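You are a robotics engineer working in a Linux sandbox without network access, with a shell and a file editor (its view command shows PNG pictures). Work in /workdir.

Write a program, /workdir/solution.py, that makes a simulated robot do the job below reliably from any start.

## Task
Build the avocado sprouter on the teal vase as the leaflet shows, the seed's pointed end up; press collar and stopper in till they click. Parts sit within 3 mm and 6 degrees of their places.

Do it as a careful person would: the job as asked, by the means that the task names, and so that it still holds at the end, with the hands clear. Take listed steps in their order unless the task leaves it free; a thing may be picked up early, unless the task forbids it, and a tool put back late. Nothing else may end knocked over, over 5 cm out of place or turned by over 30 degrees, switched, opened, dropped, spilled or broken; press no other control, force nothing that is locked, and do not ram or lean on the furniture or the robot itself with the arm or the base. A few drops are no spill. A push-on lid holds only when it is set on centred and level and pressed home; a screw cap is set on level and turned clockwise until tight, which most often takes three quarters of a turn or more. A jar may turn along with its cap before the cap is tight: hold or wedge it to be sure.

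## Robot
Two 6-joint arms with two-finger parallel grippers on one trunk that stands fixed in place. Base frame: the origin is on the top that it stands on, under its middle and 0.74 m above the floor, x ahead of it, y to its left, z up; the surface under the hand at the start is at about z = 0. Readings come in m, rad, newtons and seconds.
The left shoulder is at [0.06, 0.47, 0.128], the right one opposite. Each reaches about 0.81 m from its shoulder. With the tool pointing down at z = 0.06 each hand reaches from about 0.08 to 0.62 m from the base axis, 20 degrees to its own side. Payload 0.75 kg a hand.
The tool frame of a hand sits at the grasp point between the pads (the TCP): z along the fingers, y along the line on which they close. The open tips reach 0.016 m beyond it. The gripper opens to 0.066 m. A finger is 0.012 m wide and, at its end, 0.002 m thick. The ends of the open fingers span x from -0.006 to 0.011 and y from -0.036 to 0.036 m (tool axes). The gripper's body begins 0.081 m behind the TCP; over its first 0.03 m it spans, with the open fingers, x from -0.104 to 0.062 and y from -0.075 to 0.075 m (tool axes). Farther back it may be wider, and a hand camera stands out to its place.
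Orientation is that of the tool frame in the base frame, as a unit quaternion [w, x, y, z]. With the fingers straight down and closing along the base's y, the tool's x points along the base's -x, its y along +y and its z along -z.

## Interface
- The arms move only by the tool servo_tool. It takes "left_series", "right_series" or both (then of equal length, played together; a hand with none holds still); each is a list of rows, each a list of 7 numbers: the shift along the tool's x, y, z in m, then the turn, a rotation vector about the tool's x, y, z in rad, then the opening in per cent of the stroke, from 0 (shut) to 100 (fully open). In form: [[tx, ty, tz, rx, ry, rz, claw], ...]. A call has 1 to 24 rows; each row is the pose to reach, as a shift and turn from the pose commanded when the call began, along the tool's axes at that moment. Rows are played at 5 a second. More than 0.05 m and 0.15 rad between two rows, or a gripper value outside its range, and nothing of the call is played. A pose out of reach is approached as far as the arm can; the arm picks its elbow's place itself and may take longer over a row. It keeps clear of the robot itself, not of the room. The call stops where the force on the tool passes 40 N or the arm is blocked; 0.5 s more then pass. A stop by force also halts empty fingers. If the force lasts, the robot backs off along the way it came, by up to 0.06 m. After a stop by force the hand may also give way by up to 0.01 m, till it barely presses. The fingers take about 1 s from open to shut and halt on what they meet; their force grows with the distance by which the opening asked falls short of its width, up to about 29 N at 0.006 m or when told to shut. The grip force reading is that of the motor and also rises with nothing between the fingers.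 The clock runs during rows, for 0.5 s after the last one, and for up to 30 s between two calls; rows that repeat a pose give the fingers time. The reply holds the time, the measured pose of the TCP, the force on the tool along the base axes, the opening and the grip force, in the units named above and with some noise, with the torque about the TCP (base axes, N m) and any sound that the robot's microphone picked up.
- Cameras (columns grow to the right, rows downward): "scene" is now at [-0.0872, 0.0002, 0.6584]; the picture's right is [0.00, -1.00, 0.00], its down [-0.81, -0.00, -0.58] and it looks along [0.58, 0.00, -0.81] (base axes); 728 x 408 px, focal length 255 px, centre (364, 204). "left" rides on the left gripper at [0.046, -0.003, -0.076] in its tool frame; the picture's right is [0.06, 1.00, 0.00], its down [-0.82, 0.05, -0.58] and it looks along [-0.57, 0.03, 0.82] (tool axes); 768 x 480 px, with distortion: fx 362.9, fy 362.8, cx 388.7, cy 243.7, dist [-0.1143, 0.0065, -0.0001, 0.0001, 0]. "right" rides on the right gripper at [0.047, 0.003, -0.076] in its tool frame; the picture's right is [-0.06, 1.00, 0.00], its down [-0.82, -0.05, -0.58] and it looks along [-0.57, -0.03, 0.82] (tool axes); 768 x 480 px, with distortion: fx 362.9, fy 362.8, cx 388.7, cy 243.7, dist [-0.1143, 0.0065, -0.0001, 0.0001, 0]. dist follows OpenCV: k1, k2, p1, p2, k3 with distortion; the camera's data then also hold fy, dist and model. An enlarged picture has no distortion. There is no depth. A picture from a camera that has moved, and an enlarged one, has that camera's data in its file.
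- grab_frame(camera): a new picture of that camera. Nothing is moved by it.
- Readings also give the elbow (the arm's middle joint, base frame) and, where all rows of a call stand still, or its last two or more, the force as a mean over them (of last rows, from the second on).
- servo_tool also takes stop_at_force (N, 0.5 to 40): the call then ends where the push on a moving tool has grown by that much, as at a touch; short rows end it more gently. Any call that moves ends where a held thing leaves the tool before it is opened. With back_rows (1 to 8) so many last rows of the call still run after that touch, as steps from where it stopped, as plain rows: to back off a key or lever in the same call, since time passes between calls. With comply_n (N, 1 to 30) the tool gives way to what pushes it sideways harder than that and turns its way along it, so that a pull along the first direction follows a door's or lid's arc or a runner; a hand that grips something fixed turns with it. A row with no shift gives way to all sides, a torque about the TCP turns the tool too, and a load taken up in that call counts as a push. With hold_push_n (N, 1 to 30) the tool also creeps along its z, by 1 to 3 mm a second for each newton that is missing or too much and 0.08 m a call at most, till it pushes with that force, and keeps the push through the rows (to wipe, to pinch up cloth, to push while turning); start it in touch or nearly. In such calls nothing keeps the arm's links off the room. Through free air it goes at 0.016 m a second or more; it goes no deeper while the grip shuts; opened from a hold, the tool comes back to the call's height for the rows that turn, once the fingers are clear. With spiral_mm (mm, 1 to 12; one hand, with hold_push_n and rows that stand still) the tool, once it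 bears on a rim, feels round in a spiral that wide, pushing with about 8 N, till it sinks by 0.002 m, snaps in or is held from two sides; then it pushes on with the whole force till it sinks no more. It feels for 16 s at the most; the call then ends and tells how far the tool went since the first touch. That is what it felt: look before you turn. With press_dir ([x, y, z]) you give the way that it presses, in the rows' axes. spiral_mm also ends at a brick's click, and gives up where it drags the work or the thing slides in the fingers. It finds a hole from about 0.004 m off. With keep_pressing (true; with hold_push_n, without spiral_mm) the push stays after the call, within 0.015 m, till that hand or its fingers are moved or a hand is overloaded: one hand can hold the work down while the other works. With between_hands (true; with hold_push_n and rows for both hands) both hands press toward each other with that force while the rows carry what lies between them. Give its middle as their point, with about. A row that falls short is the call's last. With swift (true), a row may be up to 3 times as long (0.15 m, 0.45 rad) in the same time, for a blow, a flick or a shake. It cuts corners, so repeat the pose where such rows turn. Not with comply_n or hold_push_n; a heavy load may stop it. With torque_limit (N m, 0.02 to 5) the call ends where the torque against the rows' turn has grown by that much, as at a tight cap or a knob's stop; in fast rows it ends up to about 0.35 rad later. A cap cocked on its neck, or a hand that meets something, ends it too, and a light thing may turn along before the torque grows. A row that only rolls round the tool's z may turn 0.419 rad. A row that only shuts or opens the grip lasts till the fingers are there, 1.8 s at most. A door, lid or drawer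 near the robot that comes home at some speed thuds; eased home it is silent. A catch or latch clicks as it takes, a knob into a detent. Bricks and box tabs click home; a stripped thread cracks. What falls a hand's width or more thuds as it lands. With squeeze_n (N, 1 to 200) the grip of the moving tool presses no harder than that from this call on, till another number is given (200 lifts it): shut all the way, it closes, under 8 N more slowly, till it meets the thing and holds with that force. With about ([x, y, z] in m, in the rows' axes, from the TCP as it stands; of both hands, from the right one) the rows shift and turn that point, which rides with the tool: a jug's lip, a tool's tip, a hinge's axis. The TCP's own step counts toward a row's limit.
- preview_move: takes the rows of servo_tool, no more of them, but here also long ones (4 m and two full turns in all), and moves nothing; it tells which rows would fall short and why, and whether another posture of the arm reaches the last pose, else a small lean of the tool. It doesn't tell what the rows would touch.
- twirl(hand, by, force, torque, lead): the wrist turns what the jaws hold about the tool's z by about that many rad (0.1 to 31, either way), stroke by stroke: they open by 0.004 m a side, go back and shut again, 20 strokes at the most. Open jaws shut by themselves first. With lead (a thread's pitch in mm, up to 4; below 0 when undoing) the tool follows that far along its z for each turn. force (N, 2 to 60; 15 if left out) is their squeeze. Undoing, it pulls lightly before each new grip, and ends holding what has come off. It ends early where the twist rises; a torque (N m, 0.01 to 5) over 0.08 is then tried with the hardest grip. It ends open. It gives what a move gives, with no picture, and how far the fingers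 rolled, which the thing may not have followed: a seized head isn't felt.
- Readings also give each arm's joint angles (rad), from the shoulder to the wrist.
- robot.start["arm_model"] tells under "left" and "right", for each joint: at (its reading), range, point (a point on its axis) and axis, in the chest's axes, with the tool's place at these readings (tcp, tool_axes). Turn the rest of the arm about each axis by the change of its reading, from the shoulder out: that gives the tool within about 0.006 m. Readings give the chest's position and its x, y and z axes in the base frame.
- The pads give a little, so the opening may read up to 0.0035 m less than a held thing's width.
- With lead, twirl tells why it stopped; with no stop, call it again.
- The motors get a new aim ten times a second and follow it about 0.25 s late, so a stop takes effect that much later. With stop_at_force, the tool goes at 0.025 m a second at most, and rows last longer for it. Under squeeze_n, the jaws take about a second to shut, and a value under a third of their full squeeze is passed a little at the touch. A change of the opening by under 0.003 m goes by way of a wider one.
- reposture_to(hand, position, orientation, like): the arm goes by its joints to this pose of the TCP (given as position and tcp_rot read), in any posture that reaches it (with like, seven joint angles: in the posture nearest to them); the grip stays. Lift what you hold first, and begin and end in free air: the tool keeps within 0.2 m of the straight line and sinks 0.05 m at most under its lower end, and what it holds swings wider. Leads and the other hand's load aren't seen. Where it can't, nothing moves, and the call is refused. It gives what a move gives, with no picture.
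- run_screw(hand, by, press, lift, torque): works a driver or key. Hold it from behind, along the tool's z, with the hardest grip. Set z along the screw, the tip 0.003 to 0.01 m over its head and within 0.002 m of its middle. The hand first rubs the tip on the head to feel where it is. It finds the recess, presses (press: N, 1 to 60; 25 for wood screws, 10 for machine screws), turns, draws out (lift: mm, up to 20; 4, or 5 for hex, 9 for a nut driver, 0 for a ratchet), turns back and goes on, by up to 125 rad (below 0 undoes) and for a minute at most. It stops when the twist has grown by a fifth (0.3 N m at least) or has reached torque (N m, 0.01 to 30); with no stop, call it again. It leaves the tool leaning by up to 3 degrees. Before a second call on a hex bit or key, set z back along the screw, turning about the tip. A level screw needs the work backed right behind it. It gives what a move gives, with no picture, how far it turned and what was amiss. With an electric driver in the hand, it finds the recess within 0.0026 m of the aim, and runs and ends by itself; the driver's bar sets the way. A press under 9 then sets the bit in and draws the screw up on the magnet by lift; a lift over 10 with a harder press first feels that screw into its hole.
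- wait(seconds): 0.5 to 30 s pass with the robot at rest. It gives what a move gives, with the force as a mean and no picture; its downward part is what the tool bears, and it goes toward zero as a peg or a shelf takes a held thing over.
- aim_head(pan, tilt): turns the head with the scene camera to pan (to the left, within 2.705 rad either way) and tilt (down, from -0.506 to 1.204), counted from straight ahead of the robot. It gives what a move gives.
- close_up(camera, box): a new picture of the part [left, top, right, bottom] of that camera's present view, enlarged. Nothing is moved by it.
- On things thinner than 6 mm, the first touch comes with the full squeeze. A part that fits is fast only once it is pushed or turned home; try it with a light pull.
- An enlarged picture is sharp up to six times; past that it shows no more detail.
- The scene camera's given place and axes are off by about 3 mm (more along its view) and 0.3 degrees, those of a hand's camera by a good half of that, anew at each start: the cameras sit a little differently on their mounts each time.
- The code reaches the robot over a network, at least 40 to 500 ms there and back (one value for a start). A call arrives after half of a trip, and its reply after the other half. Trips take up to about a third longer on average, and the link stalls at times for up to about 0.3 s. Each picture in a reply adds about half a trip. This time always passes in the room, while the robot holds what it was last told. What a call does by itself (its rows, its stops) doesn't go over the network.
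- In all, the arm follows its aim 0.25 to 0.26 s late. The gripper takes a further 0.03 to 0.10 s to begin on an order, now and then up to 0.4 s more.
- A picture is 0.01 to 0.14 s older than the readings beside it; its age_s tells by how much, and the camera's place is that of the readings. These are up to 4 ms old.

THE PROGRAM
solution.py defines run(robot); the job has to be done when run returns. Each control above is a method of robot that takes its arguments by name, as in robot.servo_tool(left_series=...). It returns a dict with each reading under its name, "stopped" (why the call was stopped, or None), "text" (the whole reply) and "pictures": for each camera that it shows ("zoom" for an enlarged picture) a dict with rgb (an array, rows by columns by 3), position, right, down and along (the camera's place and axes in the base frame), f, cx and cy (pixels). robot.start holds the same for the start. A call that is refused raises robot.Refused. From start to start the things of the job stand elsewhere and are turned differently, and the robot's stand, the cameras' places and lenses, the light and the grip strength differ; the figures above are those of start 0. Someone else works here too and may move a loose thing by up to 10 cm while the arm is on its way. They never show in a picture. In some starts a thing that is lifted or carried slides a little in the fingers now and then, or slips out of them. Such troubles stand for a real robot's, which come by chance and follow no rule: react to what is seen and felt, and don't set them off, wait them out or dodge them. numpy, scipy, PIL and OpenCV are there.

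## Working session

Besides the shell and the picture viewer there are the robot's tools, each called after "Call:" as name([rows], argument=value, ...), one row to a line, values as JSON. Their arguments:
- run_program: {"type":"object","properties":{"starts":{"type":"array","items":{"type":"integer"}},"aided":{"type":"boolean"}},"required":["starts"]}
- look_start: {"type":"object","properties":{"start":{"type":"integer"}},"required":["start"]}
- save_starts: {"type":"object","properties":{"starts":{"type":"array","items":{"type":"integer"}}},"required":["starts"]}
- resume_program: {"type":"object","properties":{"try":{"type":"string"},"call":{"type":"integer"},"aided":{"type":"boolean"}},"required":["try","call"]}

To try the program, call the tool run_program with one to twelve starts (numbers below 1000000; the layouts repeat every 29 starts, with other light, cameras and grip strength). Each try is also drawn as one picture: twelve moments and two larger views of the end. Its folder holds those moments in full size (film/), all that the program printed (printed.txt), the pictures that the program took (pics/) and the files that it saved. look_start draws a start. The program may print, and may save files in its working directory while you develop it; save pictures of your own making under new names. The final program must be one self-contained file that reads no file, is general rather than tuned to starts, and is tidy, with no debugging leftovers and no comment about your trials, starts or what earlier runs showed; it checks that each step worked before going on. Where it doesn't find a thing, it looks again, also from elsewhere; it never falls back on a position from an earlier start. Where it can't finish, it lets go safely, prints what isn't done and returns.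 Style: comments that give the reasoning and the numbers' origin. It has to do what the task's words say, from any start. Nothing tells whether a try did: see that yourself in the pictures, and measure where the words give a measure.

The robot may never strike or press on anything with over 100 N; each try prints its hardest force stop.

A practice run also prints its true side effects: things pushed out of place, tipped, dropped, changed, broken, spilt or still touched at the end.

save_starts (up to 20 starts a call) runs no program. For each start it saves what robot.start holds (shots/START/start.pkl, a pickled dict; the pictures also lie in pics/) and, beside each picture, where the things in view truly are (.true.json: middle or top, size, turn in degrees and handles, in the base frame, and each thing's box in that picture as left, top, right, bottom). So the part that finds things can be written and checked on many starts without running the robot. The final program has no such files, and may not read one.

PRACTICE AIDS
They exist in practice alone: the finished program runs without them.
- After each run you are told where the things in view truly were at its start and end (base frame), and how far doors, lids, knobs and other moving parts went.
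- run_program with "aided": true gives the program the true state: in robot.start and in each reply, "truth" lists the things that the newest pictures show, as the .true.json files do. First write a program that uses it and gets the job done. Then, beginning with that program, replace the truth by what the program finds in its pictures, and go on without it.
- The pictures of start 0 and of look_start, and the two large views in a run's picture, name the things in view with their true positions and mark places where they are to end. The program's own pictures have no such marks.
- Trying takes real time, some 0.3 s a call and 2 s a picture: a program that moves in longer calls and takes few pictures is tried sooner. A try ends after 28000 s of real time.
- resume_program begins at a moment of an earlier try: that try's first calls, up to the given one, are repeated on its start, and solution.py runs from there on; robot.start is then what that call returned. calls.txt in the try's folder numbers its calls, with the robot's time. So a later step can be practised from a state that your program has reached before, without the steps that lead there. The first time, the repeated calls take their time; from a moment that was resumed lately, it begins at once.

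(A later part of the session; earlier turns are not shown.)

Call:
run_program(starts=[60,187,195,196,197,198,199,200,201,202,203,204])

```text
start 60: the program ran to its end; ended at 488 s after 292 calls; force stops 0; side effects: none; picture: runs/061_start60/film.png
truly, at the start (base frame, m): sprouting vase middle [0.204, 0.077, 0.056], turned 73.0 degrees; seed cradle middle [0.184, -0.033, 0.01], turned -63.0 degrees; avocado seed middle [0.417, -0.289, 0.022], turned 138.0 degrees; glass dome middle [0.246, -0.398, 0.042], turned 156.0 degrees; cork collar middle [0.257, -0.22, 0.016], turned 124.0 degrees; vent stopper middle [0.101, -0.18, 0.012], turned -116.0 degrees; sprouter leaflet middle [0.504, 0.031, 0.133], turned -93.0 degrees; sprouter parts tray middle [0.222, -0.22, 0.007], turned -90.0 degrees
truly, at the end (base frame, m): sprouting vase middle [0.204, 0.077, 0.056], turned 73.0 degrees; seed cradle middle [0.204, 0.077, 0.126], turned -78.0 degrees; avocado seed middle [0.205, 0.078, 0.145], turned -177.0 degrees; glass dome middle [0.204, 0.078, 0.167], turned 130.0 degrees; cork collar middle [0.204, 0.077, 0.115], turned 142.0 degrees; vent stopper middle [0.204, 0.078, 0.211], turned -98.0 degrees
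[54] collar right 0.91 pitch 18 [0.205 0.075 0.104]
[93] press
[104]    heard snap stopped None
[109] cradle left 0.69 pitch 10 [0.209 0.075 0.118]
[144] seed right 0.81 pitch 17 [0.208 0.076 0.123]
[197] dome right 1.1 pitch 25 [0.208 0.076 0.126]
[239] stopper left 0.98 pitch 25 [0.207 0.077 0.2  ]
[280] press
[289]    heard snap stopped None
The sprouter is built.

start 187: the program ran to its end; ended at 779 s after 394 calls; force stops 0; side effects: none; picture: runs/061_start187/film.png
truly, at the start (base frame, m): sprouting vase middle [0.165, 0.163, 0.056], turned -160.0 degrees; seed cradle middle [0.331, 0.018, 0.01], turned -96.0 degrees; avocado seed middle [0.329, -0.231, 0.022], turned 5.0 degrees; glass dome middle [0.075, -0.257, 0.042], turned -131.0 degrees; cork collar middle [0.22, -0.21, 0.016], turned 101.0 degrees; vent stopper middle [-0.023, -0.08, 0.012], turned -138.0 degrees; sprouter leaflet middle [0.498, 0.064, 0.133], turned -86.0 degrees; sprouter parts tray middle [0.222, -0.17, 0.007], turned -90.0 degrees
truly, at the end (base frame, m): sprouting vase middle [0.165, 0.163, 0.056], turned -160.0 degrees; seed cradle middle [0.165, 0.163, 0.126], turned -112.0 degrees; avocado seed middle [0.165, 0.162, 0.145], turned 80.0 degrees; glass dome middle [0.165, 0.163, 0.167], turned -110.0 degrees; cork collar middle [0.165, 0.163, 0.115], turned 108.0 degrees; vent stopper middle [0.165, 0.163, 0.211], turned 44.0 degrees
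[55] collar right 2.06 pitch 10 [0.22 0.02 0.  ]
[87] collar left 0.63 pitch 10 [0.164 0.161 0.104]
[122] press
[131]    heard snap stopped None
[134] cradle left 0.62 pitch 10 [0.167 0.163 0.118]
[168] seed right 2.04 pitch 3 [0.14 0.02 0.  ]
[205] seed left 0.57 pitch 9 [0.166 0.164 0.123]
[244] dome right 1.83 pitch -5 [0.14 0.02 0.  ]
[275] dome left 0.28 pitch 10 [0.167 0.164 0.125]
[315] stopper right 2.92 pitch -13 [0.14 0.02 0.  ]
[335] Setback: no clear way for the right arm
[361] stopper left 0.69 pitch 10 [0.166 0.163 0.199]
[388]    heard snap stopped None
The sprouter is built.

start 195: the program ran to its end; ended at 573 s after 297 calls; force stops 0; side effects: none; picture: runs/061_start195/film.png
truly, at the start (base frame, m): sprouting vase middle [0.287, 0.048, 0.056], turned 90.0 degrees; seed cradle middle [0.16, -0.125, 0.01], turned -170.0 degrees; avocado seed middle [0.43, -0.056, 0.022], turned 112.0 degrees; glass dome middle [0.371, -0.197, 0.047], turned -109.0 degrees; cork collar middle [0.356, -0.118, 0.016], turned -90.0 degrees; vent stopper middle [0.238, -0.324, 0.012], turned -118.0 degrees; sprouter parts tray middle [0.322, -0.17, 0.007], turned -90.0 degrees; sprouter leaflet middle [0.609, 0.109, 0.133], turned -91.0 degrees
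truly, at the end (base frame, m): sprouting vase middle [0.287, 0.048, 0.056], turned 90.0 degrees; seed cradle middle [0.286, 0.047, 0.126], turned -155.0 degrees; avocado seed middle [0.287, 0.048, 0.145], turned 126.0 degrees; glass dome middle [0.286, 0.048, 0.167], turned -94.0 degrees; cork collar middle [0.287, 0.048, 0.115], turned -14.0 degrees; vent stopper middle [0.286, 0.048, 0.211], turned -179.0 degrees
[53] collar right 0.95 pitch 16 [0.286 0.052 0.103]
[90] press
[100]    heard snap stopped None
[105] cradle left 0.72 pitch 17 [0.289 0.053 0.118]
[143] seed right 0.76 pitch 19 [0.289 0.053 0.122]
[189] dome right 0.73 pitch 25 [0.288 0.053 0.125]
[230] stopper right 1.48 pitch 25 [0.288 0.053 0.199]
[268] press
[278]    heard snap, pop stopped None
[280]    heard snap stopped None
[281]    heard pop stopped None
[282] press
[292]    heard snap stopped None
The sprouter is built.

start 196: the program ran to its end; ended at 557 s after 310 calls; force stops 0; side effects: none; picture: runs/061_start196/film.png
truly, at the start (base frame, m): sprouting vase middle [0.297, 0.068, 0.056], turned -42.0 degrees; seed cradle middle [0.449, 0.072, 0.01], turned 94.0 degrees; avocado seed middle [0.446, -0.189, 0.022], turned 123.0 degrees; glass dome middle [0.252, -0.319, 0.042], turned 172.0 degrees; cork collar middle [0.355, -0.084, 0.016], turned -117.0 degrees; vent stopper middle [0.355, -0.333, 0.012], turned -30.0 degrees; sprouter parts tray middle [0.322, -0.17, 0.007], turned -90.0 degrees; sprouter leaflet middle [0.609, -0.027, 0.133], turned -93.0 degrees
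truly, at the end (base frame, m): sprouting vase middle [0.297, 0.068, 0.056], turned -41.0 degrees; seed cradle middle [0.297, 0.067, 0.126], turned 78.0 degrees; avocado seed middle [0.298, 0.068, 0.145], turned 152.0 degrees; glass dome middle [0.297, 0.067, 0.167], turned 157.0 degrees; cork collar middle [0.297, 0.068, 0.115], turned -99.0 degrees; vent stopper middle [0.297, 0.067, 0.211], turned -60.0 degrees
[53] collar right 0.89 pitch 18 [0.294 0.067 0.103]
[59] Setback: the collar is no longer where it was
[73] collar right 0.91 pitch 17 [0.294 0.067 0.104]
[124]    heard snap stopped None
[131] cradle left 0.63 pitch 17 [0.296 0.068 0.116]
[170] seed right 0.98 pitch 18 [0.297 0.068 0.123]
[218] dome right 1.47 pitch 25 [0.297 0.067 0.126]
[263] stopper right 1.77 pitch 25 [0.297 0.067 0.2  ]
[303]    heard snap stopped None
The sprouter is built.

start 197: the program ran to its end; ended at 635 s after 366 calls; force stops 0; side effects: none; picture: runs/061_start197/film.png
truly, at the start (base frame, m): sprouting vase middle [0.289, 0.14, 0.056], turned 104.0 degrees; seed cradle middle [0.299, 0.039, 0.01], turned 77.0 degrees; avocado seed middle [0.348, -0.097, 0.027], turned -27.0 degrees; glass dome middle [0.375, -0.248, 0.047], turned -64.0 degrees; cork collar middle [0.24, -0.343, 0.011], turned -137.0 degrees; vent stopper middle [0.18, -0.121, 0.012], turned -94.0 degrees; sprouter parts tray middle [0.322, -0.17, 0.007], turned -90.0 degrees; sprouter leaflet middle [0.593, 0.105, 0.133], turned -97.0 degrees
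truly, at the end (base frame, m): sprouting vase middle [0.289, 0.14, 0.056], turned 104.0 degrees; seed cradle middle [0.288, 0.14, 0.126], turned 61.0 degrees; avocado seed middle [0.289, 0.139, 0.145], turned -27.0 degrees; glass dome middle [0.287, 0.141, 0.167], turned -2.0 degrees; cork collar middle [0.289, 0.14, 0.115], turned -61.0 degrees; vent stopper middle [0.287, 0.141, 0.211], turned -78.0 degrees
[55] collar right 2.15 pitch 2 [0.16 0.   0.  ]
[90] collar left 0.68 pitch 9 [0.283 0.138 0.104]
[126] press
[135]    heard snap stopped None
[139] cradle left 0.74 pitch 1 [0.286 0.14  0.118]
[179] seed left 0.81 pitch 19 [0.286 0.14  0.123]
[230] dome right 1.57 pitch 9 [0.16 0.   0.  ]
[263] dome left 0.28 pitch 10 [0.287 0.14  0.125]
[308] stopper left 0.78 pitch 17 [0.285 0.141 0.2  ]
[351] press
[363]    heard snap stopped None
The sprouter is built.

start 198: the program ran to its end; ended at 549 s after 325 calls; force stops 0; side effects: none; picture: runs/061_start198/film.png
truly, at the start (base frame, m): sprouting vase middle [0.315, 0.092, 0.056], turned -34.0 degrees; seed cradle middle [0.198, -0.188, 0.01], turned -163.0 degrees; avocado seed middle [0.147, -0.067, 0.022], turned -179.0 degrees; glass dome middle [0.345, -0.104, 0.047], turned -141.0 degrees; cork collar middle [0.319, -0.315, 0.013], turned -131.0 degrees; vent stopper middle [0.321, -0.194, 0.017], turned 112.0 degrees; sprouter parts tray middle [0.322, -0.17, 0.007], turned -90.0 degrees; sprouter leaflet middle [0.603, 0.024, 0.133], turned -94.0 degrees
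truly, at the end (base frame, m): sprouting vase middle [0.315, 0.092, 0.056], turned -34.0 degrees; seed cradle middle [0.314, 0.091, 0.126], turned -120.0 degrees; avocado seed middle [0.314, 0.091, 0.145], turned -150.0 degrees; glass dome middle [0.315, 0.091, 0.167], turned -145.0 degrees; cork collar middle [0.315, 0.092, 0.115], turned 3.0 degrees; vent stopper middle [0.315, 0.091, 0.211], turned 164.0 degrees
[53] collar right 1.42 pitch 20 [0.312 0.09  0.104]
[92] press
[99]    heard snap stopped None
[104] cradle right 1.28 pitch 25 [0.31  0.09  0.118]
[148] seed left 0.61 pitch 18 [0.31  0.089 0.123]
[190] dome left 0.55 pitch 25 [0.311 0.09  0.125]
[234] stopper right 2.06 pitch 2 [ 0.14 -0.08  0.  ]
[272] stopper left 0.71 pitch 17 [0.311 0.089 0.2  ]
[312] press
[320]    heard snap, pop stopped None
[321]    heard snap stopped None
The sprouter is built.

start 199: the program ran to its end; ended at 694 s after 332 calls; force stops 0; side effects: none; picture: runs/061_start199/film.png
truly, at the start (base frame, m): sprouting vase middle [0.384, 0.105, 0.056], turned 68.0 degrees; seed cradle middle [0.273, -0.076, 0.015], turned 27.0 degrees; avocado seed middle [0.259, -0.341, 0.022], turned -39.0 degrees; glass dome middle [0.307, -0.214, 0.047], turned 27.0 degrees; cork collar middle [0.271, 0.01, 0.011], turned 18.0 degrees; vent stopper middle [0.155, -0.123, 0.012], turned -157.0 degrees; sprouter parts tray middle [0.322, -0.17, 0.007], turned -90.0 degrees; sprouter leaflet middle [0.608, 0.004, 0.133], turned -91.0 degrees
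truly, at the end (base frame, m): sprouting vase middle [0.384, 0.106, 0.056], turned 68.0 degrees; seed cradle middle [0.384, 0.106, 0.126], turned -4.0 degrees; avocado seed middle [0.384, 0.106, 0.145], turned 20.0 degrees; glass dome middle [0.383, 0.107, 0.167], turned 87.0 degrees; cork collar middle [0.384, 0.106, 0.115], turned 33.0 degrees; vent stopper middle [0.383, 0.107, 0.211], turned -128.0 degrees
[53] collar left 0.67 pitch 10 [0.378 0.106 0.103]
[90]    heard snap stopped None
[96] cradle left 0.89 pitch 17 [0.382 0.108 0.117]
[141] seed right 2.0 pitch 2 [0.16 0.   0.  ]
[173] seed left 0.58 pitch 10 [0.382 0.108 0.122]
[219] dome right 1.62 pitch 10 [0.16 0.   0.  ]
[250] dome left 0.32 pitch 10 [0.383 0.108 0.125]
[291] stopper left 0.8 pitch 18 [0.382 0.108 0.199]
[326]    heard snap stopped None
The sprouter is built.

start 200: the program ran to its end; ended at 578 s after 353 calls; force stops 0; side effects: none; picture: runs/061_start200/film.png
truly, at the start (base frame, m): sprouting vase middle [0.291, 0.147, 0.056], turned -89.0 degrees; seed cradle middle [0.354, 0.033, 0.01], turned -140.0 degrees; avocado seed middle [0.177, -0.077, 0.022], turned 93.0 degrees; glass dome middle [0.258, 0.031, 0.042], turned 139.0 degrees; cork collar middle [0.447, -0.126, 0.011], turned 179.0 degrees; vent stopper middle [0.331, -0.192, 0.017], turned -119.0 degrees; sprouter parts tray middle [0.322, -0.17, 0.007], turned -90.0 degrees; sprouter leaflet middle [0.602, 0.028, 0.133], turned -92.0 degrees
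truly, at the end (base frame, m): sprouting vase middle [0.291, 0.147, 0.056], turned -89.0 degrees; seed cradle middle [0.291, 0.148, 0.126], turned -155.0 degrees; avocado seed middle [0.29, 0.147, 0.145], turned 108.0 degrees; glass dome middle [0.291, 0.149, 0.167], turned 143.0 degrees; cork collar middle [0.291, 0.147, 0.115], turned -32.0 degrees; vent stopper middle [0.291, 0.149, 0.211], turned -91.0 degrees
[53] collar right 2.13 pitch 10 [0.12 0.   0.  ]
[88] collar left 0.75 pitch 9 [0.285 0.145 0.104]
[121] press
[131]    heard snap stopped None
[135] cradle left 0.64 pitch 10 [0.289 0.147 0.118]
[172] seed left 0.63 pitch 18 [0.289 0.147 0.123]
[211]   peck failed seed [ 0.4 -1.2  0.1]
[233] dome left 0.28 pitch 10 [0.289 0.147 0.125]
[273] stopper right 2.05 pitch 3 [ 0.14 -0.08  0.  ]
[306] stopper left 0.71 pitch 17 [0.288 0.147 0.2  ]
[337]    heard snap, pop stopped None
[342] press
[350]    heard snap stopped None
The sprouter is built.

start 201: the program ran to its end; ended at 525 s after 303 calls; force stops 0; side effects: none; picture: runs/061_start201/film.png
truly, at the start (base frame, m): sprouting vase middle [0.342, 0.057, 0.056], turned 79.0 degrees; seed cradle middle [0.141, -0.225, 0.01], turned -19.0 degrees; avocado seed middle [0.439, -0.193, 0.022], turned -128.0 degrees; glass dome middle [0.173, 0.027, 0.042], turned 146.0 degrees; cork collar middle [0.333, -0.204, 0.016], turned 7.0 degrees; vent stopper middle [0.458, -0.106, 0.012], turned -3.0 degrees; sprouter parts tray middle [0.322, -0.17, 0.007], turned -90.0 degrees; sprouter leaflet middle [0.609, -0.059, 0.133], turned -92.0 degrees
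truly, at the end (base frame, m): sprouting vase middle [0.342, 0.057, 0.056], turned 79.0 degrees; seed cradle middle [0.342, 0.057, 0.126], turned 11.0 degrees; avocado seed middle [0.342, 0.058, 0.145], turned -69.0 degrees; glass dome middle [0.342, 0.056, 0.167], turned 162.0 degrees; cork collar middle [0.342, 0.057, 0.115], turned 22.0 degrees; vent stopper middle [0.342, 0.056, 0.211], turned 42.0 degrees
[51] collar right 1.04 pitch 18 [0.346 0.05  0.104]
[90] press
[99]    heard snap stopped None
[104] cradle right 1.23 pitch 18 [0.345 0.051 0.118]
[147] seed right 1.02 pitch 25 [0.345 0.05  0.123]
[189] dome left 0.37 pitch 17 [0.345 0.05  0.125]
[230] stopper right 2.13 pitch 11 [0.24 0.   0.  ]
[264] stopper left 0.74 pitch 17 [0.346 0.049 0.2  ]
[297]    heard snap stopped None
The sprouter is built.

start 202: the program ran to its end; ended at 756 s after 452 calls; force stops 0; side effects: none; picture: runs/061_start202/film.png
truly, at the start (base frame, m): sprouting vase middle [0.338, 0.076, 0.056], turned 73.0 degrees; seed cradle middle [0.123, -0.123, 0.01], turned -22.0 degrees; avocado seed middle [0.238, 0.117, 0.022], turned -48.0 degrees; glass dome middle [0.294, -0.183, 0.047], turned 75.0 degrees; cork collar middle [0.189, 0.034, 0.011], turned 155.0 degrees; vent stopper middle [0.085, -0.242, 0.012], turned -100.0 degrees; sprouter leaflet middle [0.543, -0.019, 0.133], turned -91.0 degrees; sprouter parts tray middle [0.272, -0.17, 0.007], turned -90.0 degrees
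truly, at the end (base frame, m): sprouting vase middle [0.338, 0.076, 0.056], turned 73.0 degrees; seed cradle middle [0.338, 0.077, 0.126], turned 15.0 degrees; avocado seed middle [0.338, 0.076, 0.145], turned -18.0 degrees; glass dome middle [0.337, 0.078, 0.167], turned 157.0 degrees; cork collar middle [0.338, 0.076, 0.115], turned 169.0 degrees; vent stopper middle [0.337, 0.078, 0.211], turned -58.0 degrees
[57] collar left 0.67 pitch 10 [0.331 0.075 0.104]
[88]    heard snap stopped None
[94] cradle left 0.72 pitch 16 [0.335 0.076 0.117]
[119]    heard thud stopped stopped in row 10 (left hand): the held thing left the tool; the commanded pose is now the measured one
[119] Setback: the left arm was stopped: stopped in row 10 (left hand): the held thing left the tool; the commanded pose is now the measured one
[134] cradle right 7.92 pitch 3 [0.13  0.    0.024]
[169] Setback: the cradle is no longer where it was
[181] cradle left 0.78 pitch 11 [0.332 0.076 0.117]
[222] seed left 0.64 pitch 10 [0.335 0.077 0.122]
[267] dome right 1.62 pitch 10 [0.14 0.   0.  ]
[288]    heard None stopped stopped in row 9 (right hand): the held thing left the tool; the commanded pose is now the measured one
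[288] Setback: the right arm was stopped: stopped in row 9 (right hand): the held thing left the tool; the commanded pose is now the measured one
[300] dome right 1.62 pitch 7 [0.22 0.   0.  ]
[336] dome left 0.31 pitch 9 [0.332 0.075 0.126]
[383] stopper right 2.24 pitch 3 [0.14 0.   0.  ]
[418] stopper left 0.74 pitch 9 [0.334 0.078 0.199]
[446]    heard snap stopped None
The sprouter is built.

start 203: the program ran to its end; ended at 752 s after 343 calls; force stops 0; side effects: none; picture: runs/061_start203/film.png
truly, at the start (base frame, m): sprouting vase middle [0.332, 0.074, 0.056], turned 119.0 degrees; seed cradle middle [0.438, -0.219, 0.01], turned 23.0 degrees; avocado seed middle [0.149, -0.231, 0.022], turned 28.0 degrees; glass dome middle [0.244, -0.322, 0.042], turned -26.0 degrees; cork collar middle [0.215, 0.005, 0.011], turned 158.0 degrees; vent stopper middle [0.2, -0.082, 0.013], turned -94.0 degrees; sprouter parts tray middle [0.322, -0.17, 0.007], turned -90.0 degrees; sprouter leaflet middle [0.592, -0.034, 0.133], turned -86.0 degrees
truly, at the end (base frame, m): sprouting vase middle [0.331, 0.074, 0.056], turned 119.0 degrees; seed cradle middle [0.331, 0.074, 0.126], turned 82.0 degrees; avocado seed middle [0.331, 0.075, 0.145], turned -62.0 degrees; glass dome middle [0.331, 0.074, 0.167], turned 33.0 degrees; cork collar middle [0.331, 0.074, 0.115], turned 173.0 degrees; vent stopper middle [0.331, 0.074, 0.211], turned -114.0 degrees
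[53] collar left 0.66 pitch 10 [0.332 0.071 0.104]
[91] press
[99]    heard snap stopped None
[103] cradle right 1.08 pitch 25 [0.334 0.071 0.118]
[143] seed right 1.31 pitch 24 [0.333 0.071 0.123]
[193] dome right 1.77 pitch -5 [ 0.12 -0.06  0.  ]
[227] dome left 0.32 pitch 17 [0.334 0.071 0.125]
[262] stopper right 4.47 pitch -41 [0.24 0.   0.  ]
[295] stopper left 0.77 pitch 10 [0.334 0.07  0.199]
[329] press
[339]    heard snap stopped None
The sprouter is built.

start 204: the program ran to its end; ended at 741 s after 365 calls; force stops 0; side effects: none; picture: runs/061_start204/film.png
truly, at the start (base frame, m): sprouting vase middle [0.326, 0.101, 0.056], turned -81.0 degrees; seed cradle middle [0.053, -0.306, 0.01], turned 24.0 degrees; avocado seed middle [0.348, -0.016, 0.022], turned -75.0 degrees; glass dome middle [0.242, -0.289, 0.047], turned 102.0 degrees; cork collar middle [0.239, -0.134, 0.016], turned 167.0 degrees; vent stopper middle [0.411, -0.236, 0.012], turned 45.0 degrees; sprouter parts tray middle [0.272, -0.22, 0.007], turned -90.0 degrees; sprouter leaflet middle [0.55, -0.024, 0.133], turned -89.0 degrees
truly, at the end (base frame, m): sprouting vase middle [0.326, 0.101, 0.056], turned -81.0 degrees; seed cradle middle [0.326, 0.101, 0.126], turned 54.0 degrees; avocado seed middle [0.326, 0.101, 0.145], turned -90.0 degrees; glass dome middle [0.327, 0.1, 0.167], turned 148.0 degrees; cork collar middle [0.326, 0.101, 0.115], turned -178.0 degrees; vent stopper middle [0.327, 0.1, 0.211], turned 105.0 degrees; sprouter parts tray middle [0.272, -0.22, 0.007], turned -90.0 degrees
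[53] collar left 0.93 pitch 25 [0.331 0.102 0.104]
[85]    heard snap stopped None
[91] cradle right 2.41 pitch -13 [ 0.12 -0.06  0.  ]
[126] cradle left 0.64 pitch 17 [0.33  0.102 0.117]
[167] seed left 0.69 pitch 9 [0.329 0.101 0.123]
[213] dome right 1.67 pitch 2 [0.16 0.   0.  ]
[250] dome left 0.31 pitch 9 [0.329 0.101 0.125]
[285] stopper right 2.05 pitch 10 [ 0.24 -0.02  0.  ]
[315] stopper left 0.7 pitch 17 [0.33 0.1  0.2 ]
[354] press
[362]    heard snap stopped None
The sprouter is built.
```

```bash
cd /workdir && ls && cat fin.sh mk.sh && wc -l src/*.py solution.py
```

```text
__pycache__
after.py
audit.py
before.py
dev
fin.sh
lay.py
mk.sh
mont.py
pics
raise_t.py
runs
shots
solution.py
src
start0
starts.py
wall_t.py
#!/bin/sh
cd /workdir; cat src/*.py | grep -v '# DEBUG$' > solution.py; python3 -m py_compile solution.py
#!/bin/sh
cd /workdir; cat src/*.py dev/tail.py "$@" > solution.py; python3 -m py_compile solution.py
   173 src/10_geometry.py
   133 src/20_shapes.py
    63 src/22_sections.py
   145 src/30_fit.py
   351 src/40_arm.py
   247 src/50_calib.py
   239 src/60_room.py
   131 src/70_survey.py
   215 src/80_scout.py
   145 src/85_plan.py
   402 src/90_job.py
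  2305 solution.py
  4549 total
```

```bash
cd /workdir && ./fin.sh && wc -l solution.py && awk 'length>100' solution.py; grep -n 'note(\|log(\|SEATED\|DEBUG\|open(\|truth\|pickle\|imwrite' solution.py; sed -n 1,520p solution.py
```

```text
2192 solution.py
121:        self.log = np.log(self.rgb.astype(np.float32) + 12)  # the offset tames grain in the dark
648:        self.note(link.start)
693:    def note(self, reply):
709:        self.note(self.link.call("servo_tool", **{self.side + "_series": rows}))
843:        self.note(self.link.call("wait", seconds=0.5))  # the arm creeps on after a move
876:    return np.log(colour[..., :2] / colour[..., 1:]), (colour.max(2) > 42) & (view.open > 0)
"""Builds the avocado sprouter on its vase: collar, cradle, seed, dome and stopper.

The head finds everything on the table, and the wood's grain calibrates the soft arms. Each part
is found by fitting its outline to pictures: where it lies, how it sits in the fingers, and how
it sits on the vase afterwards. The catches of collar and stopper are pressed until they are heard
to click. After any setback the arms stand clear, and the work goes on from a fresh look.
"""

from collections import Counter, namedtuple
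from contextlib import suppress
from copy import copy
from itertools import product

import cv2
import numpy as np
from scipy.spatial.transform import Rotation

MM = 0.001
DEG = np.pi / 180
UP = np.array([0.0, 0.0, 1.0])
LEVEL = np.eye(3)[:2]


class Setback(Exception):
    """A step did not work; the job looks at the table afresh and tries again."""


class Slid(Setback):
    """The held part has shifted in the fingers; only its move needs planning again."""


# ------------------------------------------------------------------ geometry

def turn(vector):
    """Rotation matrices of rotation vectors."""
    vector = np.asarray(vector, float)
    return Rotation.from_rotvec(vector.reshape(-1, 3)).as_matrix().reshape(vector.shape + (3,))


def turn_vector(matrix):
    return Rotation.from_matrix(matrix).as_rotvec()


def about_y(angle):
    return turn(np.multiply.outer(angle, [0.0, 1.0, 0.0]))


def about_z(angle):
    return turn(np.multiply.outer(angle, UP))


def apply(matrices, vectors):
    return np.einsum("...ij,...j->...i", matrices, vectors)


def length(vectors):
    return np.linalg.norm(vectors, axis=-1)


def unit(vectors):
    return vectors / np.maximum(length(vectors), 1e-12)[..., None]


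def angle_between(a, b):
    return np.arctan2(length(np.cross(a, b)), a @ b)


def swing(a, b):
    """The smallest rotation that takes direction a to direction b."""
    axis = np.cross(a, b)
    if length(axis) < 1e-9:
        axis = np.cross(a, np.eye(3)[np.argmin(np.abs(a))])
    return turn(unit(axis) * angle_between(a, b))


def heading(angle):
    """Level unit vectors, counted from straight ahead towards the left."""
    return np.stack([np.cos(angle), np.sin(angle), 0 * angle], -1)


def bearing(vector):
    return np.arctan2(vector[1], vector[0])


def on_plane(origin, rays, z=0.0):
    """Where rays meet the level plane at height z."""
    return origin + rays * ((z - origin[..., 2]) / np.minimum(rays[..., 2], -1e-3))[..., None]


def level_grid(low, count, step, z=0.0):
    """Points of a level grid; rows run along x and columns along y."""
    x, y = np.meshgrid(low[0] + step * np.arange(count[0]),
                       low[1] + step * np.arange(count[1]), indexing="ij")
    return np.stack([x, y, np.full_like(x, z)], -1)


# ------------------------------------------------------------------ pictures

def sample(image, pixels):
    """Interpolated values at a 2-D array of (column, row) places; zero outside."""
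    return cv2.remap(image, pixels.astype(np.float32), None, cv2.INTER_LINEAR)


def blur(image, sigma):
    return cv2.GaussianBlur(image, (0, 0), sigma)


def disc(radius):
    return cv2.getStructuringElement(cv2.MORPH_ELLIPSE, (2 * int(radius) + 1,) * 2)


def grown(mask, radius):
    return cv2.dilate(np.uint8(mask), disc(radius)) > 0


class View:
    """A picture with its camera; p and R are replaced by the calibrated pose."""

    def __init__(self, picture):
        self.rgb = picture["rgb"]
        self.log = np.log(self.rgb.astype(np.float32) + 12)  # the offset tames grain in the dark
        self.p = np.array(picture["position"], float)
        axes = np.array([picture[key] for key in ("right", "down", "along")]).T
        self.R = Rotation.from_matrix(axes).as_matrix()
        self.focal = np.array([picture["f"], picture.get("fy", picture["f"])])
        self.centre = np.array([picture["cx"], picture["cy"]]) - 0.5
        self.radial = np.array(picture.get("dist", np.zeros(5)))[[0, 1, 4]]
        self.size = np.array(self.rgb.shape[1::-1])
        # 1 where the picture can be used: off its border and not behind the fingers.
        self.open = np.zeros(self.rgb.shape[:2], np.float32)
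        self.open[3:-3, 3:-3] = 1

    def _stretch(self, xy):
        # The lens polynomial folds back far outside the picture, hence the cap.
        r2 = np.minimum((xy * xy).sum(-1, keepdims=True), 3.0)
        return 1 + r2 * (self.radial[0] + r2 * (self.radial[1] + r2 * self.radial[2]))

    def project(self, points, pose=None):
        p, R = pose or (self.p, self.R)
        local = (points - p) @ R
        xy = local[..., :2] / np.maximum(local[..., 2:], 1e-3)
        if self.radial.any():
            xy = xy * self._stretch(xy)
        return xy * self.focal + self.centre

    def rays(self, pixels):
        seen = (np.asarray(pixels, float) - self.centre) / self.focal
        xy = seen
        for _ in range(12):
            xy = seen / self._stretch(xy)
        return unit(np.concatenate([xy, np.ones_like(xy[..., :1])], -1)) @ self.R.T

    def scale(self, point):
        """Pixels per metre at a point."""
        return self.focal[0] / max((point - self.p) @ self.R[:, 2], 0.02)

    def narrowed(self, point, share):
        """The same picture, for a thing at this point that has only this share of its width."""
        view = copy(self)
        view.focal = self.focal * [share, 1]
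        view.centre = self.centre + self.project(point) - view.project(point)
        return view

    def shows(self, points):
        if not len(points):
            return np.zeros(0, bool)
        return sample(self.open, self.project(points[None]))[0] > 0.99

    def covered(self, points):
        """The pixels inside the outline of a cloud of points."""
        pixels = np.clip(self.project(np.reshape(points, (-1, 3))), -5000, 5000)
        mask = np.zeros(self.open.shape, np.uint8)
        return cv2.fillConvexPoly(mask, cv2.convexHull(np.int32(pixels.round())), 1) > 0


# ------------------------------------------------------------------ the parts

class Shape:
    """A turned part. Its half section is a closed run of strokes of (radius, height) in mm,
    from the foot up the outside; a stroke is smooth, and strokes meet in visible creases."""

    def __init__(self, name, strokes, faint=(), glass=False):
        self.name, self.glass = name, glass
        strokes = [np.array(stroke, float).reshape(-1, 2) * MM for stroke in strokes]
        self.section = np.concatenate(strokes)
        self.radius, self.height = self.section.max(0)
        # Stacked drums (radius, low, high) that hold the part, for keeping clear of it.
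        outside = self.section[:np.argmax(self.section[:, 1]) + 1]
        levels = np.linspace(0, self.height, 2 + int(self.height / 0.025))
        self.drums = [(np.interp(np.linspace(low, high, 9), *outside.T[::-1]).max(), low, high)
                      for low, high in zip(levels, levels[1:])]
        ends = [stroke[:1] for stroke in strokes[1:] + strokes[:1]]
        self.flanks = [self._flank(np.concatenate(pair)) for pair in zip(strokes, ends)]
        # Inner walls have an outline only in glass.
        self.flanks = [flank for flank in self.flanks if glass or flank[1][:, 0].max() > 0]
        self.creases = [stroke[0] for i, stroke in enumerate(strokes)
                        if stroke[0, 0] > 0 and i not in faint]

    def _flank(self, corners):
        """Points and outward normals along one stroke."""
        sides = np.diff(corners, axis=0)
        run = np.r_[0, np.cumsum(length(sides))]
        count = max(1, int(run[-1] / (self.radius / 14)))
        at = (np.arange(count) + 0.5) * run[-1] / count
        normals = unit(sides[:, ::-1] * [1, -1])
        middles = (run[1:] + run[:-1]) / 2
        return (np.stack([np.interp(at, run, c) for c in corners.T], -1),
                unit(np.stack([np.interp(at, middles, c) for c in normals.T], -1)))

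    def edges(self, eye):
        """Points on the creases and the outline seen from eye, and the way across each edge."""
        ring = heading(np.linspace(0, 2 * np.pi, 72, endpoint=False))
        reach, ahead = np.hypot(*eye[:2]) + 1e-9, bearing(eye)
        points, across = [], []
        for radius, height in self.creases:
            points.append(ring * radius + UP * height)
            across.append(unit(np.cross(np.cross(UP, ring), eye - points[-1])))
        for place, normal in self.flanks:
            # The outline is where the surface turns away from the eye. It is sought round
            # the axis where it runs lengthwise, and along the section where it runs round.
            level = (normal * place).sum(1) - normal[:, 1] * eye[2]
            cosine = level / (reach * normal[:, 0] + 1e-12)
            rows = np.flatnonzero(np.abs(cosine) < 1)
            found = [(place[rows], normal[rows], heading(ahead + side * np.arccos(cosine[rows])))
                     for side in (-1, 1)]
            facing = np.outer(normal[:, 0], ring @ eye) - level[:, None]
            rows, columns = np.nonzero(facing[1:] * facing[:-1] < 0)
            share = facing[rows, columns] / (facing[rows, columns] - facing[rows + 1, columns])
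            found.append((place[rows] + share[:, None] * (place[rows + 1] - place[rows]),
                          unit(normal[rows] + normal[rows + 1]), ring[columns]))
            for at, out, way in found:
                points.append(way * at[:, :1] + UP * at[:, 1:])
                across.append(way * out[:, :1] + UP * out[:, 1:])
        return np.concatenate(points), np.concatenate(across)

    def hides(self, points, eye):
        """Whether the wall lies between each point and the eye (ray against cone, side by side)."""
        if self.glass:
            return np.zeros(len(points), bool)
        way = unit(eye - points)
        r0, z0 = self.section.T
        dr, dz = (np.roll(self.section, -1, 0) - self.section).T
        dz = np.where(np.abs(dz) < 1e-6, 1e-6, dz)
        start, growth = r0 + (points[:, 2:] - z0) * dr / dz, way[:, 2:] * dr / dz
        a = (way[:, :2] ** 2).sum(1, keepdims=True) - growth ** 2
        b = (way[:, :2] * points[:, :2]).sum(1, keepdims=True) - start * growth
        c = (points[:, :2] ** 2).sum(1, keepdims=True) - start ** 2
        square = b * b - a * c
        hidden = np.zeros(len(points), bool)
        for side in (-1, 1):
            far = (-b + side * np.sqrt(np.abs(square))) / (a + 1e-12)
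            share = (points[:, 2:] + far * way[:, 2:] - z0) / dz
            # Grazing hits are the outline itself, not something in front of it.
            steep = square > (0.2 * (r0 + share * dr)) ** 2 * (1 + (dr / dz) ** 2)
            hidden |= (steep & (far > 0.3 * MM) & (share >= 0) & (share <= 1)).any(1)
        return hidden


class Body:
    """A part with the middle of its foot at p and its axis pointing to its top."""

    def __init__(self, shape, p, axis=UP, score=0.0):
        self.shape, self.p, self.axis = shape, np.array(p, float), unit(np.array(axis, float))
        self.score = float(score)  # the share of its edges that the pictures confirmed

    def at(self, height):
        return self.p + self.axis * height

    @property
    def middle(self):
        return self.at(self.shape.height / 2)

    def carried(self, p, R):
        """The body, given in the frame (p, R), in the frame outside."""
        return Body(self.shape, p + R @ self.p, R @ self.axis, self.score)

    def within(self, p, R):
        """The body in the frame (p, R)."""
        return self.carried(-R.T @ p, R.T)

    def surface(self):
        ring = heading(np.arange(24) * np.pi / 12) @ swing(UP, self.axis).T
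        section = self.shape.section[:, None]
        return (self.p + section[..., :1] * ring + section[..., 1:] * self.axis).reshape(-1, 3)

    def hides(self, points, eye):
        R = swing(UP, self.axis)
        return self.shape.hides((points - self.p) @ R, (eye - self.p) @ R)

    def facing(self, eye):
        """The edges that the body itself does not hide from the eye."""
        R = swing(UP, self.axis)
        points, across = self.shape.edges((eye - self.p) @ R)
        keep = ~self.shape.hides(points, (eye - self.p) @ R)
        return self.p + points[keep] @ R.T, across[keep] @ R.T

    def edges(self, view, others=()):
        """The edges that this view can show."""
        points, across = self.facing(view.p)
        keep = view.shows(points)
        for body in others:
            keep[keep] = ~body.hides(points[keep], view.p)
        return points[keep], across[keep]

    def share_seen(self, view, others=()):
        return len(self.edges(view, others)[0]) / max(len(self.facing(view.p)[0]), 1)


# The kit's half sections, measured in calibrated pictures from several sides.
VASE = Shape("vase", [(0, 0), [(38, 0), (44, 10), (47.2, 22), (47.5, 38), (45.5, 56), (40.9, 76),
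                               (33.5, 94), (30.1, 103.5)],
                      (29.5, 112), (24.9, 110.3), (24.9, 100), (0, 100)], faint=(1, 4))
COLLAR = Shape("collar", [(20.6, 0), (22.4, 0), (24.3, 2), (24.3, 8.3), (28.9, 8.3), (28.8, 22),
                          (21.6, 22), (20.6, 21.2)], faint=(3, 6))
CRADLE = Shape("cradle", [(4, 0), (17.6, 0), (19.8, 2), (19.8, 8.8), (23.6, 8.8), (23.6, 17.9),
                          (22.8, 19), (19.6, 19), (13, 6), (4, 6)], faint=(2, 3))
SEED = Shape("seed", [(0, 0), [(7.6, 0), (11.9, 2.5), (15.1, 7), (16.7, 13), (17.15, 19),
                               (16.25, 26), (13.9, 33), (9.9, 39), (5, 43), (2, 44.1)],
                      (0, 44.4)], faint=(1,))
DOME = Shape("dome", [(24.4, 0), [(27.5, 0), (27.5, 51), (26.9, 55), (24.1, 63), (17.8, 70)],
                      (11.1, 75), (11.1, 83), (8.1, 83),
                      [(8.1, 73.3), (15.6, 68), (21.4, 62), (23.7, 54), (24.3, 50)]],
             faint=(2,), glass=True)
STOPPER = Shape("stopper", [(0, 0), (5.8, 0), (7.4, 2), (7.4, 9.1), (13, 9.1), (13, 21.1), (11, 23),
                            (0, 23)], faint=(2, 3))
PARTS = (COLLAR, CRADLE, SEED, DOME, STOPPER)  # in the leaflet's order
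CLICKING = (COLLAR, STOPPER)
# What centres each part, and how high its foot then stands over that thing's foot.
SEATS = {COLLAR: (VASE, 103.5 * MM), CRADLE: (COLLAR, 13.2 * MM), SEED: (CRADLE, 6 * MM),
         DOME: (CRADLE, 8.8 * MM), STOPPER: (DOME, 73.9 * MM)}
# How far down each part the fingertips reach: 2 mm short of the rim that it sinks into,
# and on the dome well down its straight wall, for its tapering shoulder gives no hold.
TIP_HEIGHTS = {COLLAR: 11 * MM, CRADLE: 10.8 * MM, SEED: 15.2 * MM, DOME: 25 * MM,
               STOPPER: 11.3 * MM}


class Pile:
    """The vase with some parts in their seats, as one shape."""
    name, radius, height = VASE.name, VASE.radius, VASE.height

    def __init__(self, parts):
        self.members = {VASE: Body(VASE, np.zeros(3))}
        for shape in parts:
            support, height = SEATS[shape]
            self.members[shape] = Body(shape, self.members[support].at(height))
        self.section = np.concatenate([shape.section + body.p[1:]
                                       for shape, body in self.members.items()])

    def edges(self, eye):
        # The seed stands loose in its bowl, so it is no guide to where the rest is.
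        found = [(body.p, *shape.edges(eye - body.p))
                 for shape, body in self.members.items() if shape is not SEED]
        return (np.concatenate([p + points for p, points, _ in found]),
                np.concatenate([across for _, _, across in found]))

    def hides(self, points, eye):
        return np.any([body.hides(points, eye) for body in self.members.values()], 0)


def slippage(shape):
    """How far a carried part may slide down, beyond the usual margins, and still be held.
    Only the dome has such a length of straight wall above the pads."""
    return 30 * MM * (shape is DOME)


def plug_depth(shape):
    """How far below its support's top a seated part's foot is."""
    support, height = SEATS[shape]
    return support.height - height


# ------------------------------------------------------------------ fitting parts to pictures

FOUND = 0.45  # a part's score is 0.6 to 1 where it is, and under 0.3 on the bare table
FINEST = 0.3 * MM  # about how true the parts' sections are


def score_of(body):
    return body.score


def edge_pixels(view, points, across):
    """Where edge points show, and the way that their edges run in the picture."""
    pixels = view.project(points)
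    ahead = view.project(points + 1e-4 * np.cross(across, unit(view.p - points)))
    return pixels, unit(ahead - pixels)


def slide(bodies, view, reach, others=(), plane=LEVEL):
    """Each body moved in a plane, by up to reach, to where most of its edges meet one that
    runs the same way. This is good to a millimetre or two, which is near enough for fit."""
    shrink = min(1.0, 1.3 / (view.scale(bodies[0].middle) * MM))
    small, usable = (cv2.resize(image, None, fx=shrink, fy=shrink, interpolation=cv2.INTER_AREA)
                     for image in (view.log, view.open))
    down, right = np.gradient(blur(small, 0.6), axis=(0, 1))
    # Squared as complex numbers, slopes are the same whichever side of the edge is brighter.
    ways = ((down - 1j * right) ** 2).sum(2) * (cv2.erode(usable, disc(2)) > 0.99)
    # An edge counts by how it stands out from the slopes beside it, so a soft shadow's hardly does.
    steep = np.abs(ways)
    ways *= np.clip(steep / (blur(steep, 1.5) + 1e-9) - 0.8, 0, 1) / (steep + 0.04 ** 2)
    field = blur(np.dstack([ways.real, ways.imag]).astype(np.float32), 1.3)
    count = 2 * int(reach / (1.3 * MM)) + 1
    shifts = level_grid([-reach, -reach], (count, count), 2 * reach / (count - 1))
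    shifts = shifts.reshape(-1, 3)[:, :2] @ plane
    moved = []
    for body in bodies:
        points, across = (part[::2] for part in body.edges(view, others))
        if len(points) > 8:
            along = (edge_pixels(view, points, across)[1] @ [1, 1j]) ** 2
            found = sample(field, (view.project(points + shifts[:, None]) + 0.5) * shrink - 0.5)
            match = (found[..., 0] @ along.real + found[..., 1] @ along.imag) / len(points)
            body = Body(body.shape, body.p + shifts[np.argmax(match)], body.axis, match.max())
        moved.append(body)
    return moved


def edge_offsets(view, points, across, reach):
    """How far (m) across each edge point the picture's nearest good edge lies, and its weight."""
    pixels, along = edge_pixels(view, points, across)
    normal = along[:, ::-1] * [1, -1]
    gain = ((view.project(points + 1e-4 * across) - pixels) * normal).sum(1) / 1e-4
    spread = np.maximum(reach * np.abs(gain), 0.8)
    half = int(np.clip(2.2 * np.median(spread), 14, 45)) + 5
    steps = np.arange(-half, half + 1)
    line = pixels[:, None] + steps[:, None] * normal[:, None]
    run = int(np.clip(np.median(np.abs(gain)) * MM, 2, 4))  # about a millimetre either way
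    colour = np.mean([sample(view.log, line + k * along[:, None]) for k in range(-run, run + 1)], 0)
    # The wider slope is taken off, so that soft shadows and wood grain count for little.
    kernel = np.array([[0.15, 0.2, -0.35, -0.55, 0, 0.55, 0.35, -0.2, -0.15]], np.float32)
    strength = length(cv2.filter2D(colour, -1, kernel))
    usable = cv2.erode(sample(view.open, line), np.ones((1, 9), np.uint8)) > 0.99
    before, here, after = strength[:, 3:-5], strength[:, 4:-4], strength[:, 5:-3]
    # The kernel rings beside a strong edge; only the strongest answer within 4 px is a peak.
    highest = cv2.dilate(strength, np.ones((1, 9), np.uint8))[:, 4:-4]
    peak = (here >= before) & (here > after) & (here > 0.55 * highest) & usable[:, 4:-4]
    noise = np.percentile(here, 30) + 0.002
    clear = here ** 4 / (here ** 4 + (3.5 * noise) ** 4)
    worth = peak * clear * np.exp(-0.5 * (steps[4:-4] / spread[:, None]) ** 2)
    best = np.arange(len(points)), np.argmax(worth * here ** 0.3, 1)
    bend = np.minimum(before[best] + after[best] - 2 * here[best], -1e-6)
    offset = steps[4:-4][best[1]] + np.clip((before[best] - after[best]) / (2 * bend), -1, 1)
    return offset / gain, peak[best] * clear[best]


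def edge_width(window, scale):
    """How far (m) an edge may miss and still count; never much under a pixel."""
    return max(window / 2, 0.7 / scale)


def fit(guess, views, shift, lean, reach=2.5 * MM, others=()):
    """Pull a body onto its edges in the views. shift (m) and lean (rad) tell how far the
    guess may be off along and about the base axes; as matrices, along their columns."""
    slack = np.zeros((6, 6))
    for block, given in ((slice(0, 3), shift), (slice(3, 6), lean)):
        slack[block, block] = given if np.ndim(given) == 2 else np.eye(3) * given
    body, state = Body(guess.shape, guess.p, guess.axis), np.zeros(6)
    for window in np.geomspace(reach, FINEST, 6):
        rows, misses, weights, widths = [], [], [], []
        for view in views:
            points, across = body.edges(view, others)
            if len(points) < 8:
                continue
            miss, weight = edge_offsets(view, points, across, window)
            rows.append(np.c_[across, np.cross(points - body.middle, across)] @ slack)
            misses.append(miss)
            weights.append(weight)
            widths.append(np.full(len(miss), edge_width(window, view.scale(body.middle))))
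        if not rows:
            return body
        rows, misses, weights, widths = map(np.concatenate, (rows, misses, weights, widths))
        step = np.zeros(6)
        for _ in range(5):
            trust = weights / (1 + ((misses - rows @ step) / widths) ** 2)
            # Neighbouring points err together, so about nine of them count as one.
            weighted = rows.T * trust / (3 * widths) ** 2
            step = np.linalg.solve(weighted @ rows + np.eye(6), weighted @ misses - state)
        state += step
        change = slack @ state
        axis = turn(change[3:]) @ guess.axis
        score = np.mean(weights * (np.abs(misses - rows @ step) < 1.6 * widths))
        body = Body(guess.shape, guess.middle + change[:3] - axis * guess.shape.height / 2,
                    axis, score)
    return body


def refit(guess, views, shift, lean, tips, others=(), plane=LEVEL):
    """Like fit, but the part may also have slid in a plane and tipped by one of the rotation
    vectors tips. That is believed only where it fits clearly better."""
    found = fit(guess, views, shift, lean, others=others)
    tipped = [Body(guess.shape, guess.middle - axis * guess.shape.height / 2, axis)
              for axis in turn(tips) @ guess.axis]
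    tipped = sorted(slide(tipped, views[0], 12 * MM, others, plane), key=score_of)[-3:]
    rival = max((fit(body, views, 2.5 * shift, 2.5 * lean, others=others) for body in tipped),
                key=score_of)
    return rival if rival.score > found.score + 0.07 else found


def vouched(body, view, others):
    """The body with a stricter score, for telling whether it is there at all. An edge that
    another thing explains proves nothing, and a few edges alone would fit almost anything."""
    points, across = body.edges(view, others)
    scale = view.scale(body.middle)
    for other in others:
        rest = [thing for thing in others if thing is not other]
        theirs = view.project(other.edges(view, rest)[0])
        own = (length(view.project(points)[:, None] - theirs) > 1.5 * MM * scale).all(1)
        points, across = points[own], across[own]
    if len(points) < 8:
        return Body(body.shape, body.p, body.axis)
    miss, weight = edge_offsets(view, points, across, FINEST)
    hits = weight @ (np.abs(miss) < 1.6 * edge_width(FINEST, scale))
    return Body(body.shape, body.p, body.axis,
                hits / max(len(points), 0.5 * len(body.facing(view.p)[0])))


# ------------------------------------------------------------------ the arms

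STROKE = 66 * MM
# Half the band (rad) in which each joint's friction holds it against its command, a little
# under what reversing the joint shows, so that making up for it never overshoots.
```

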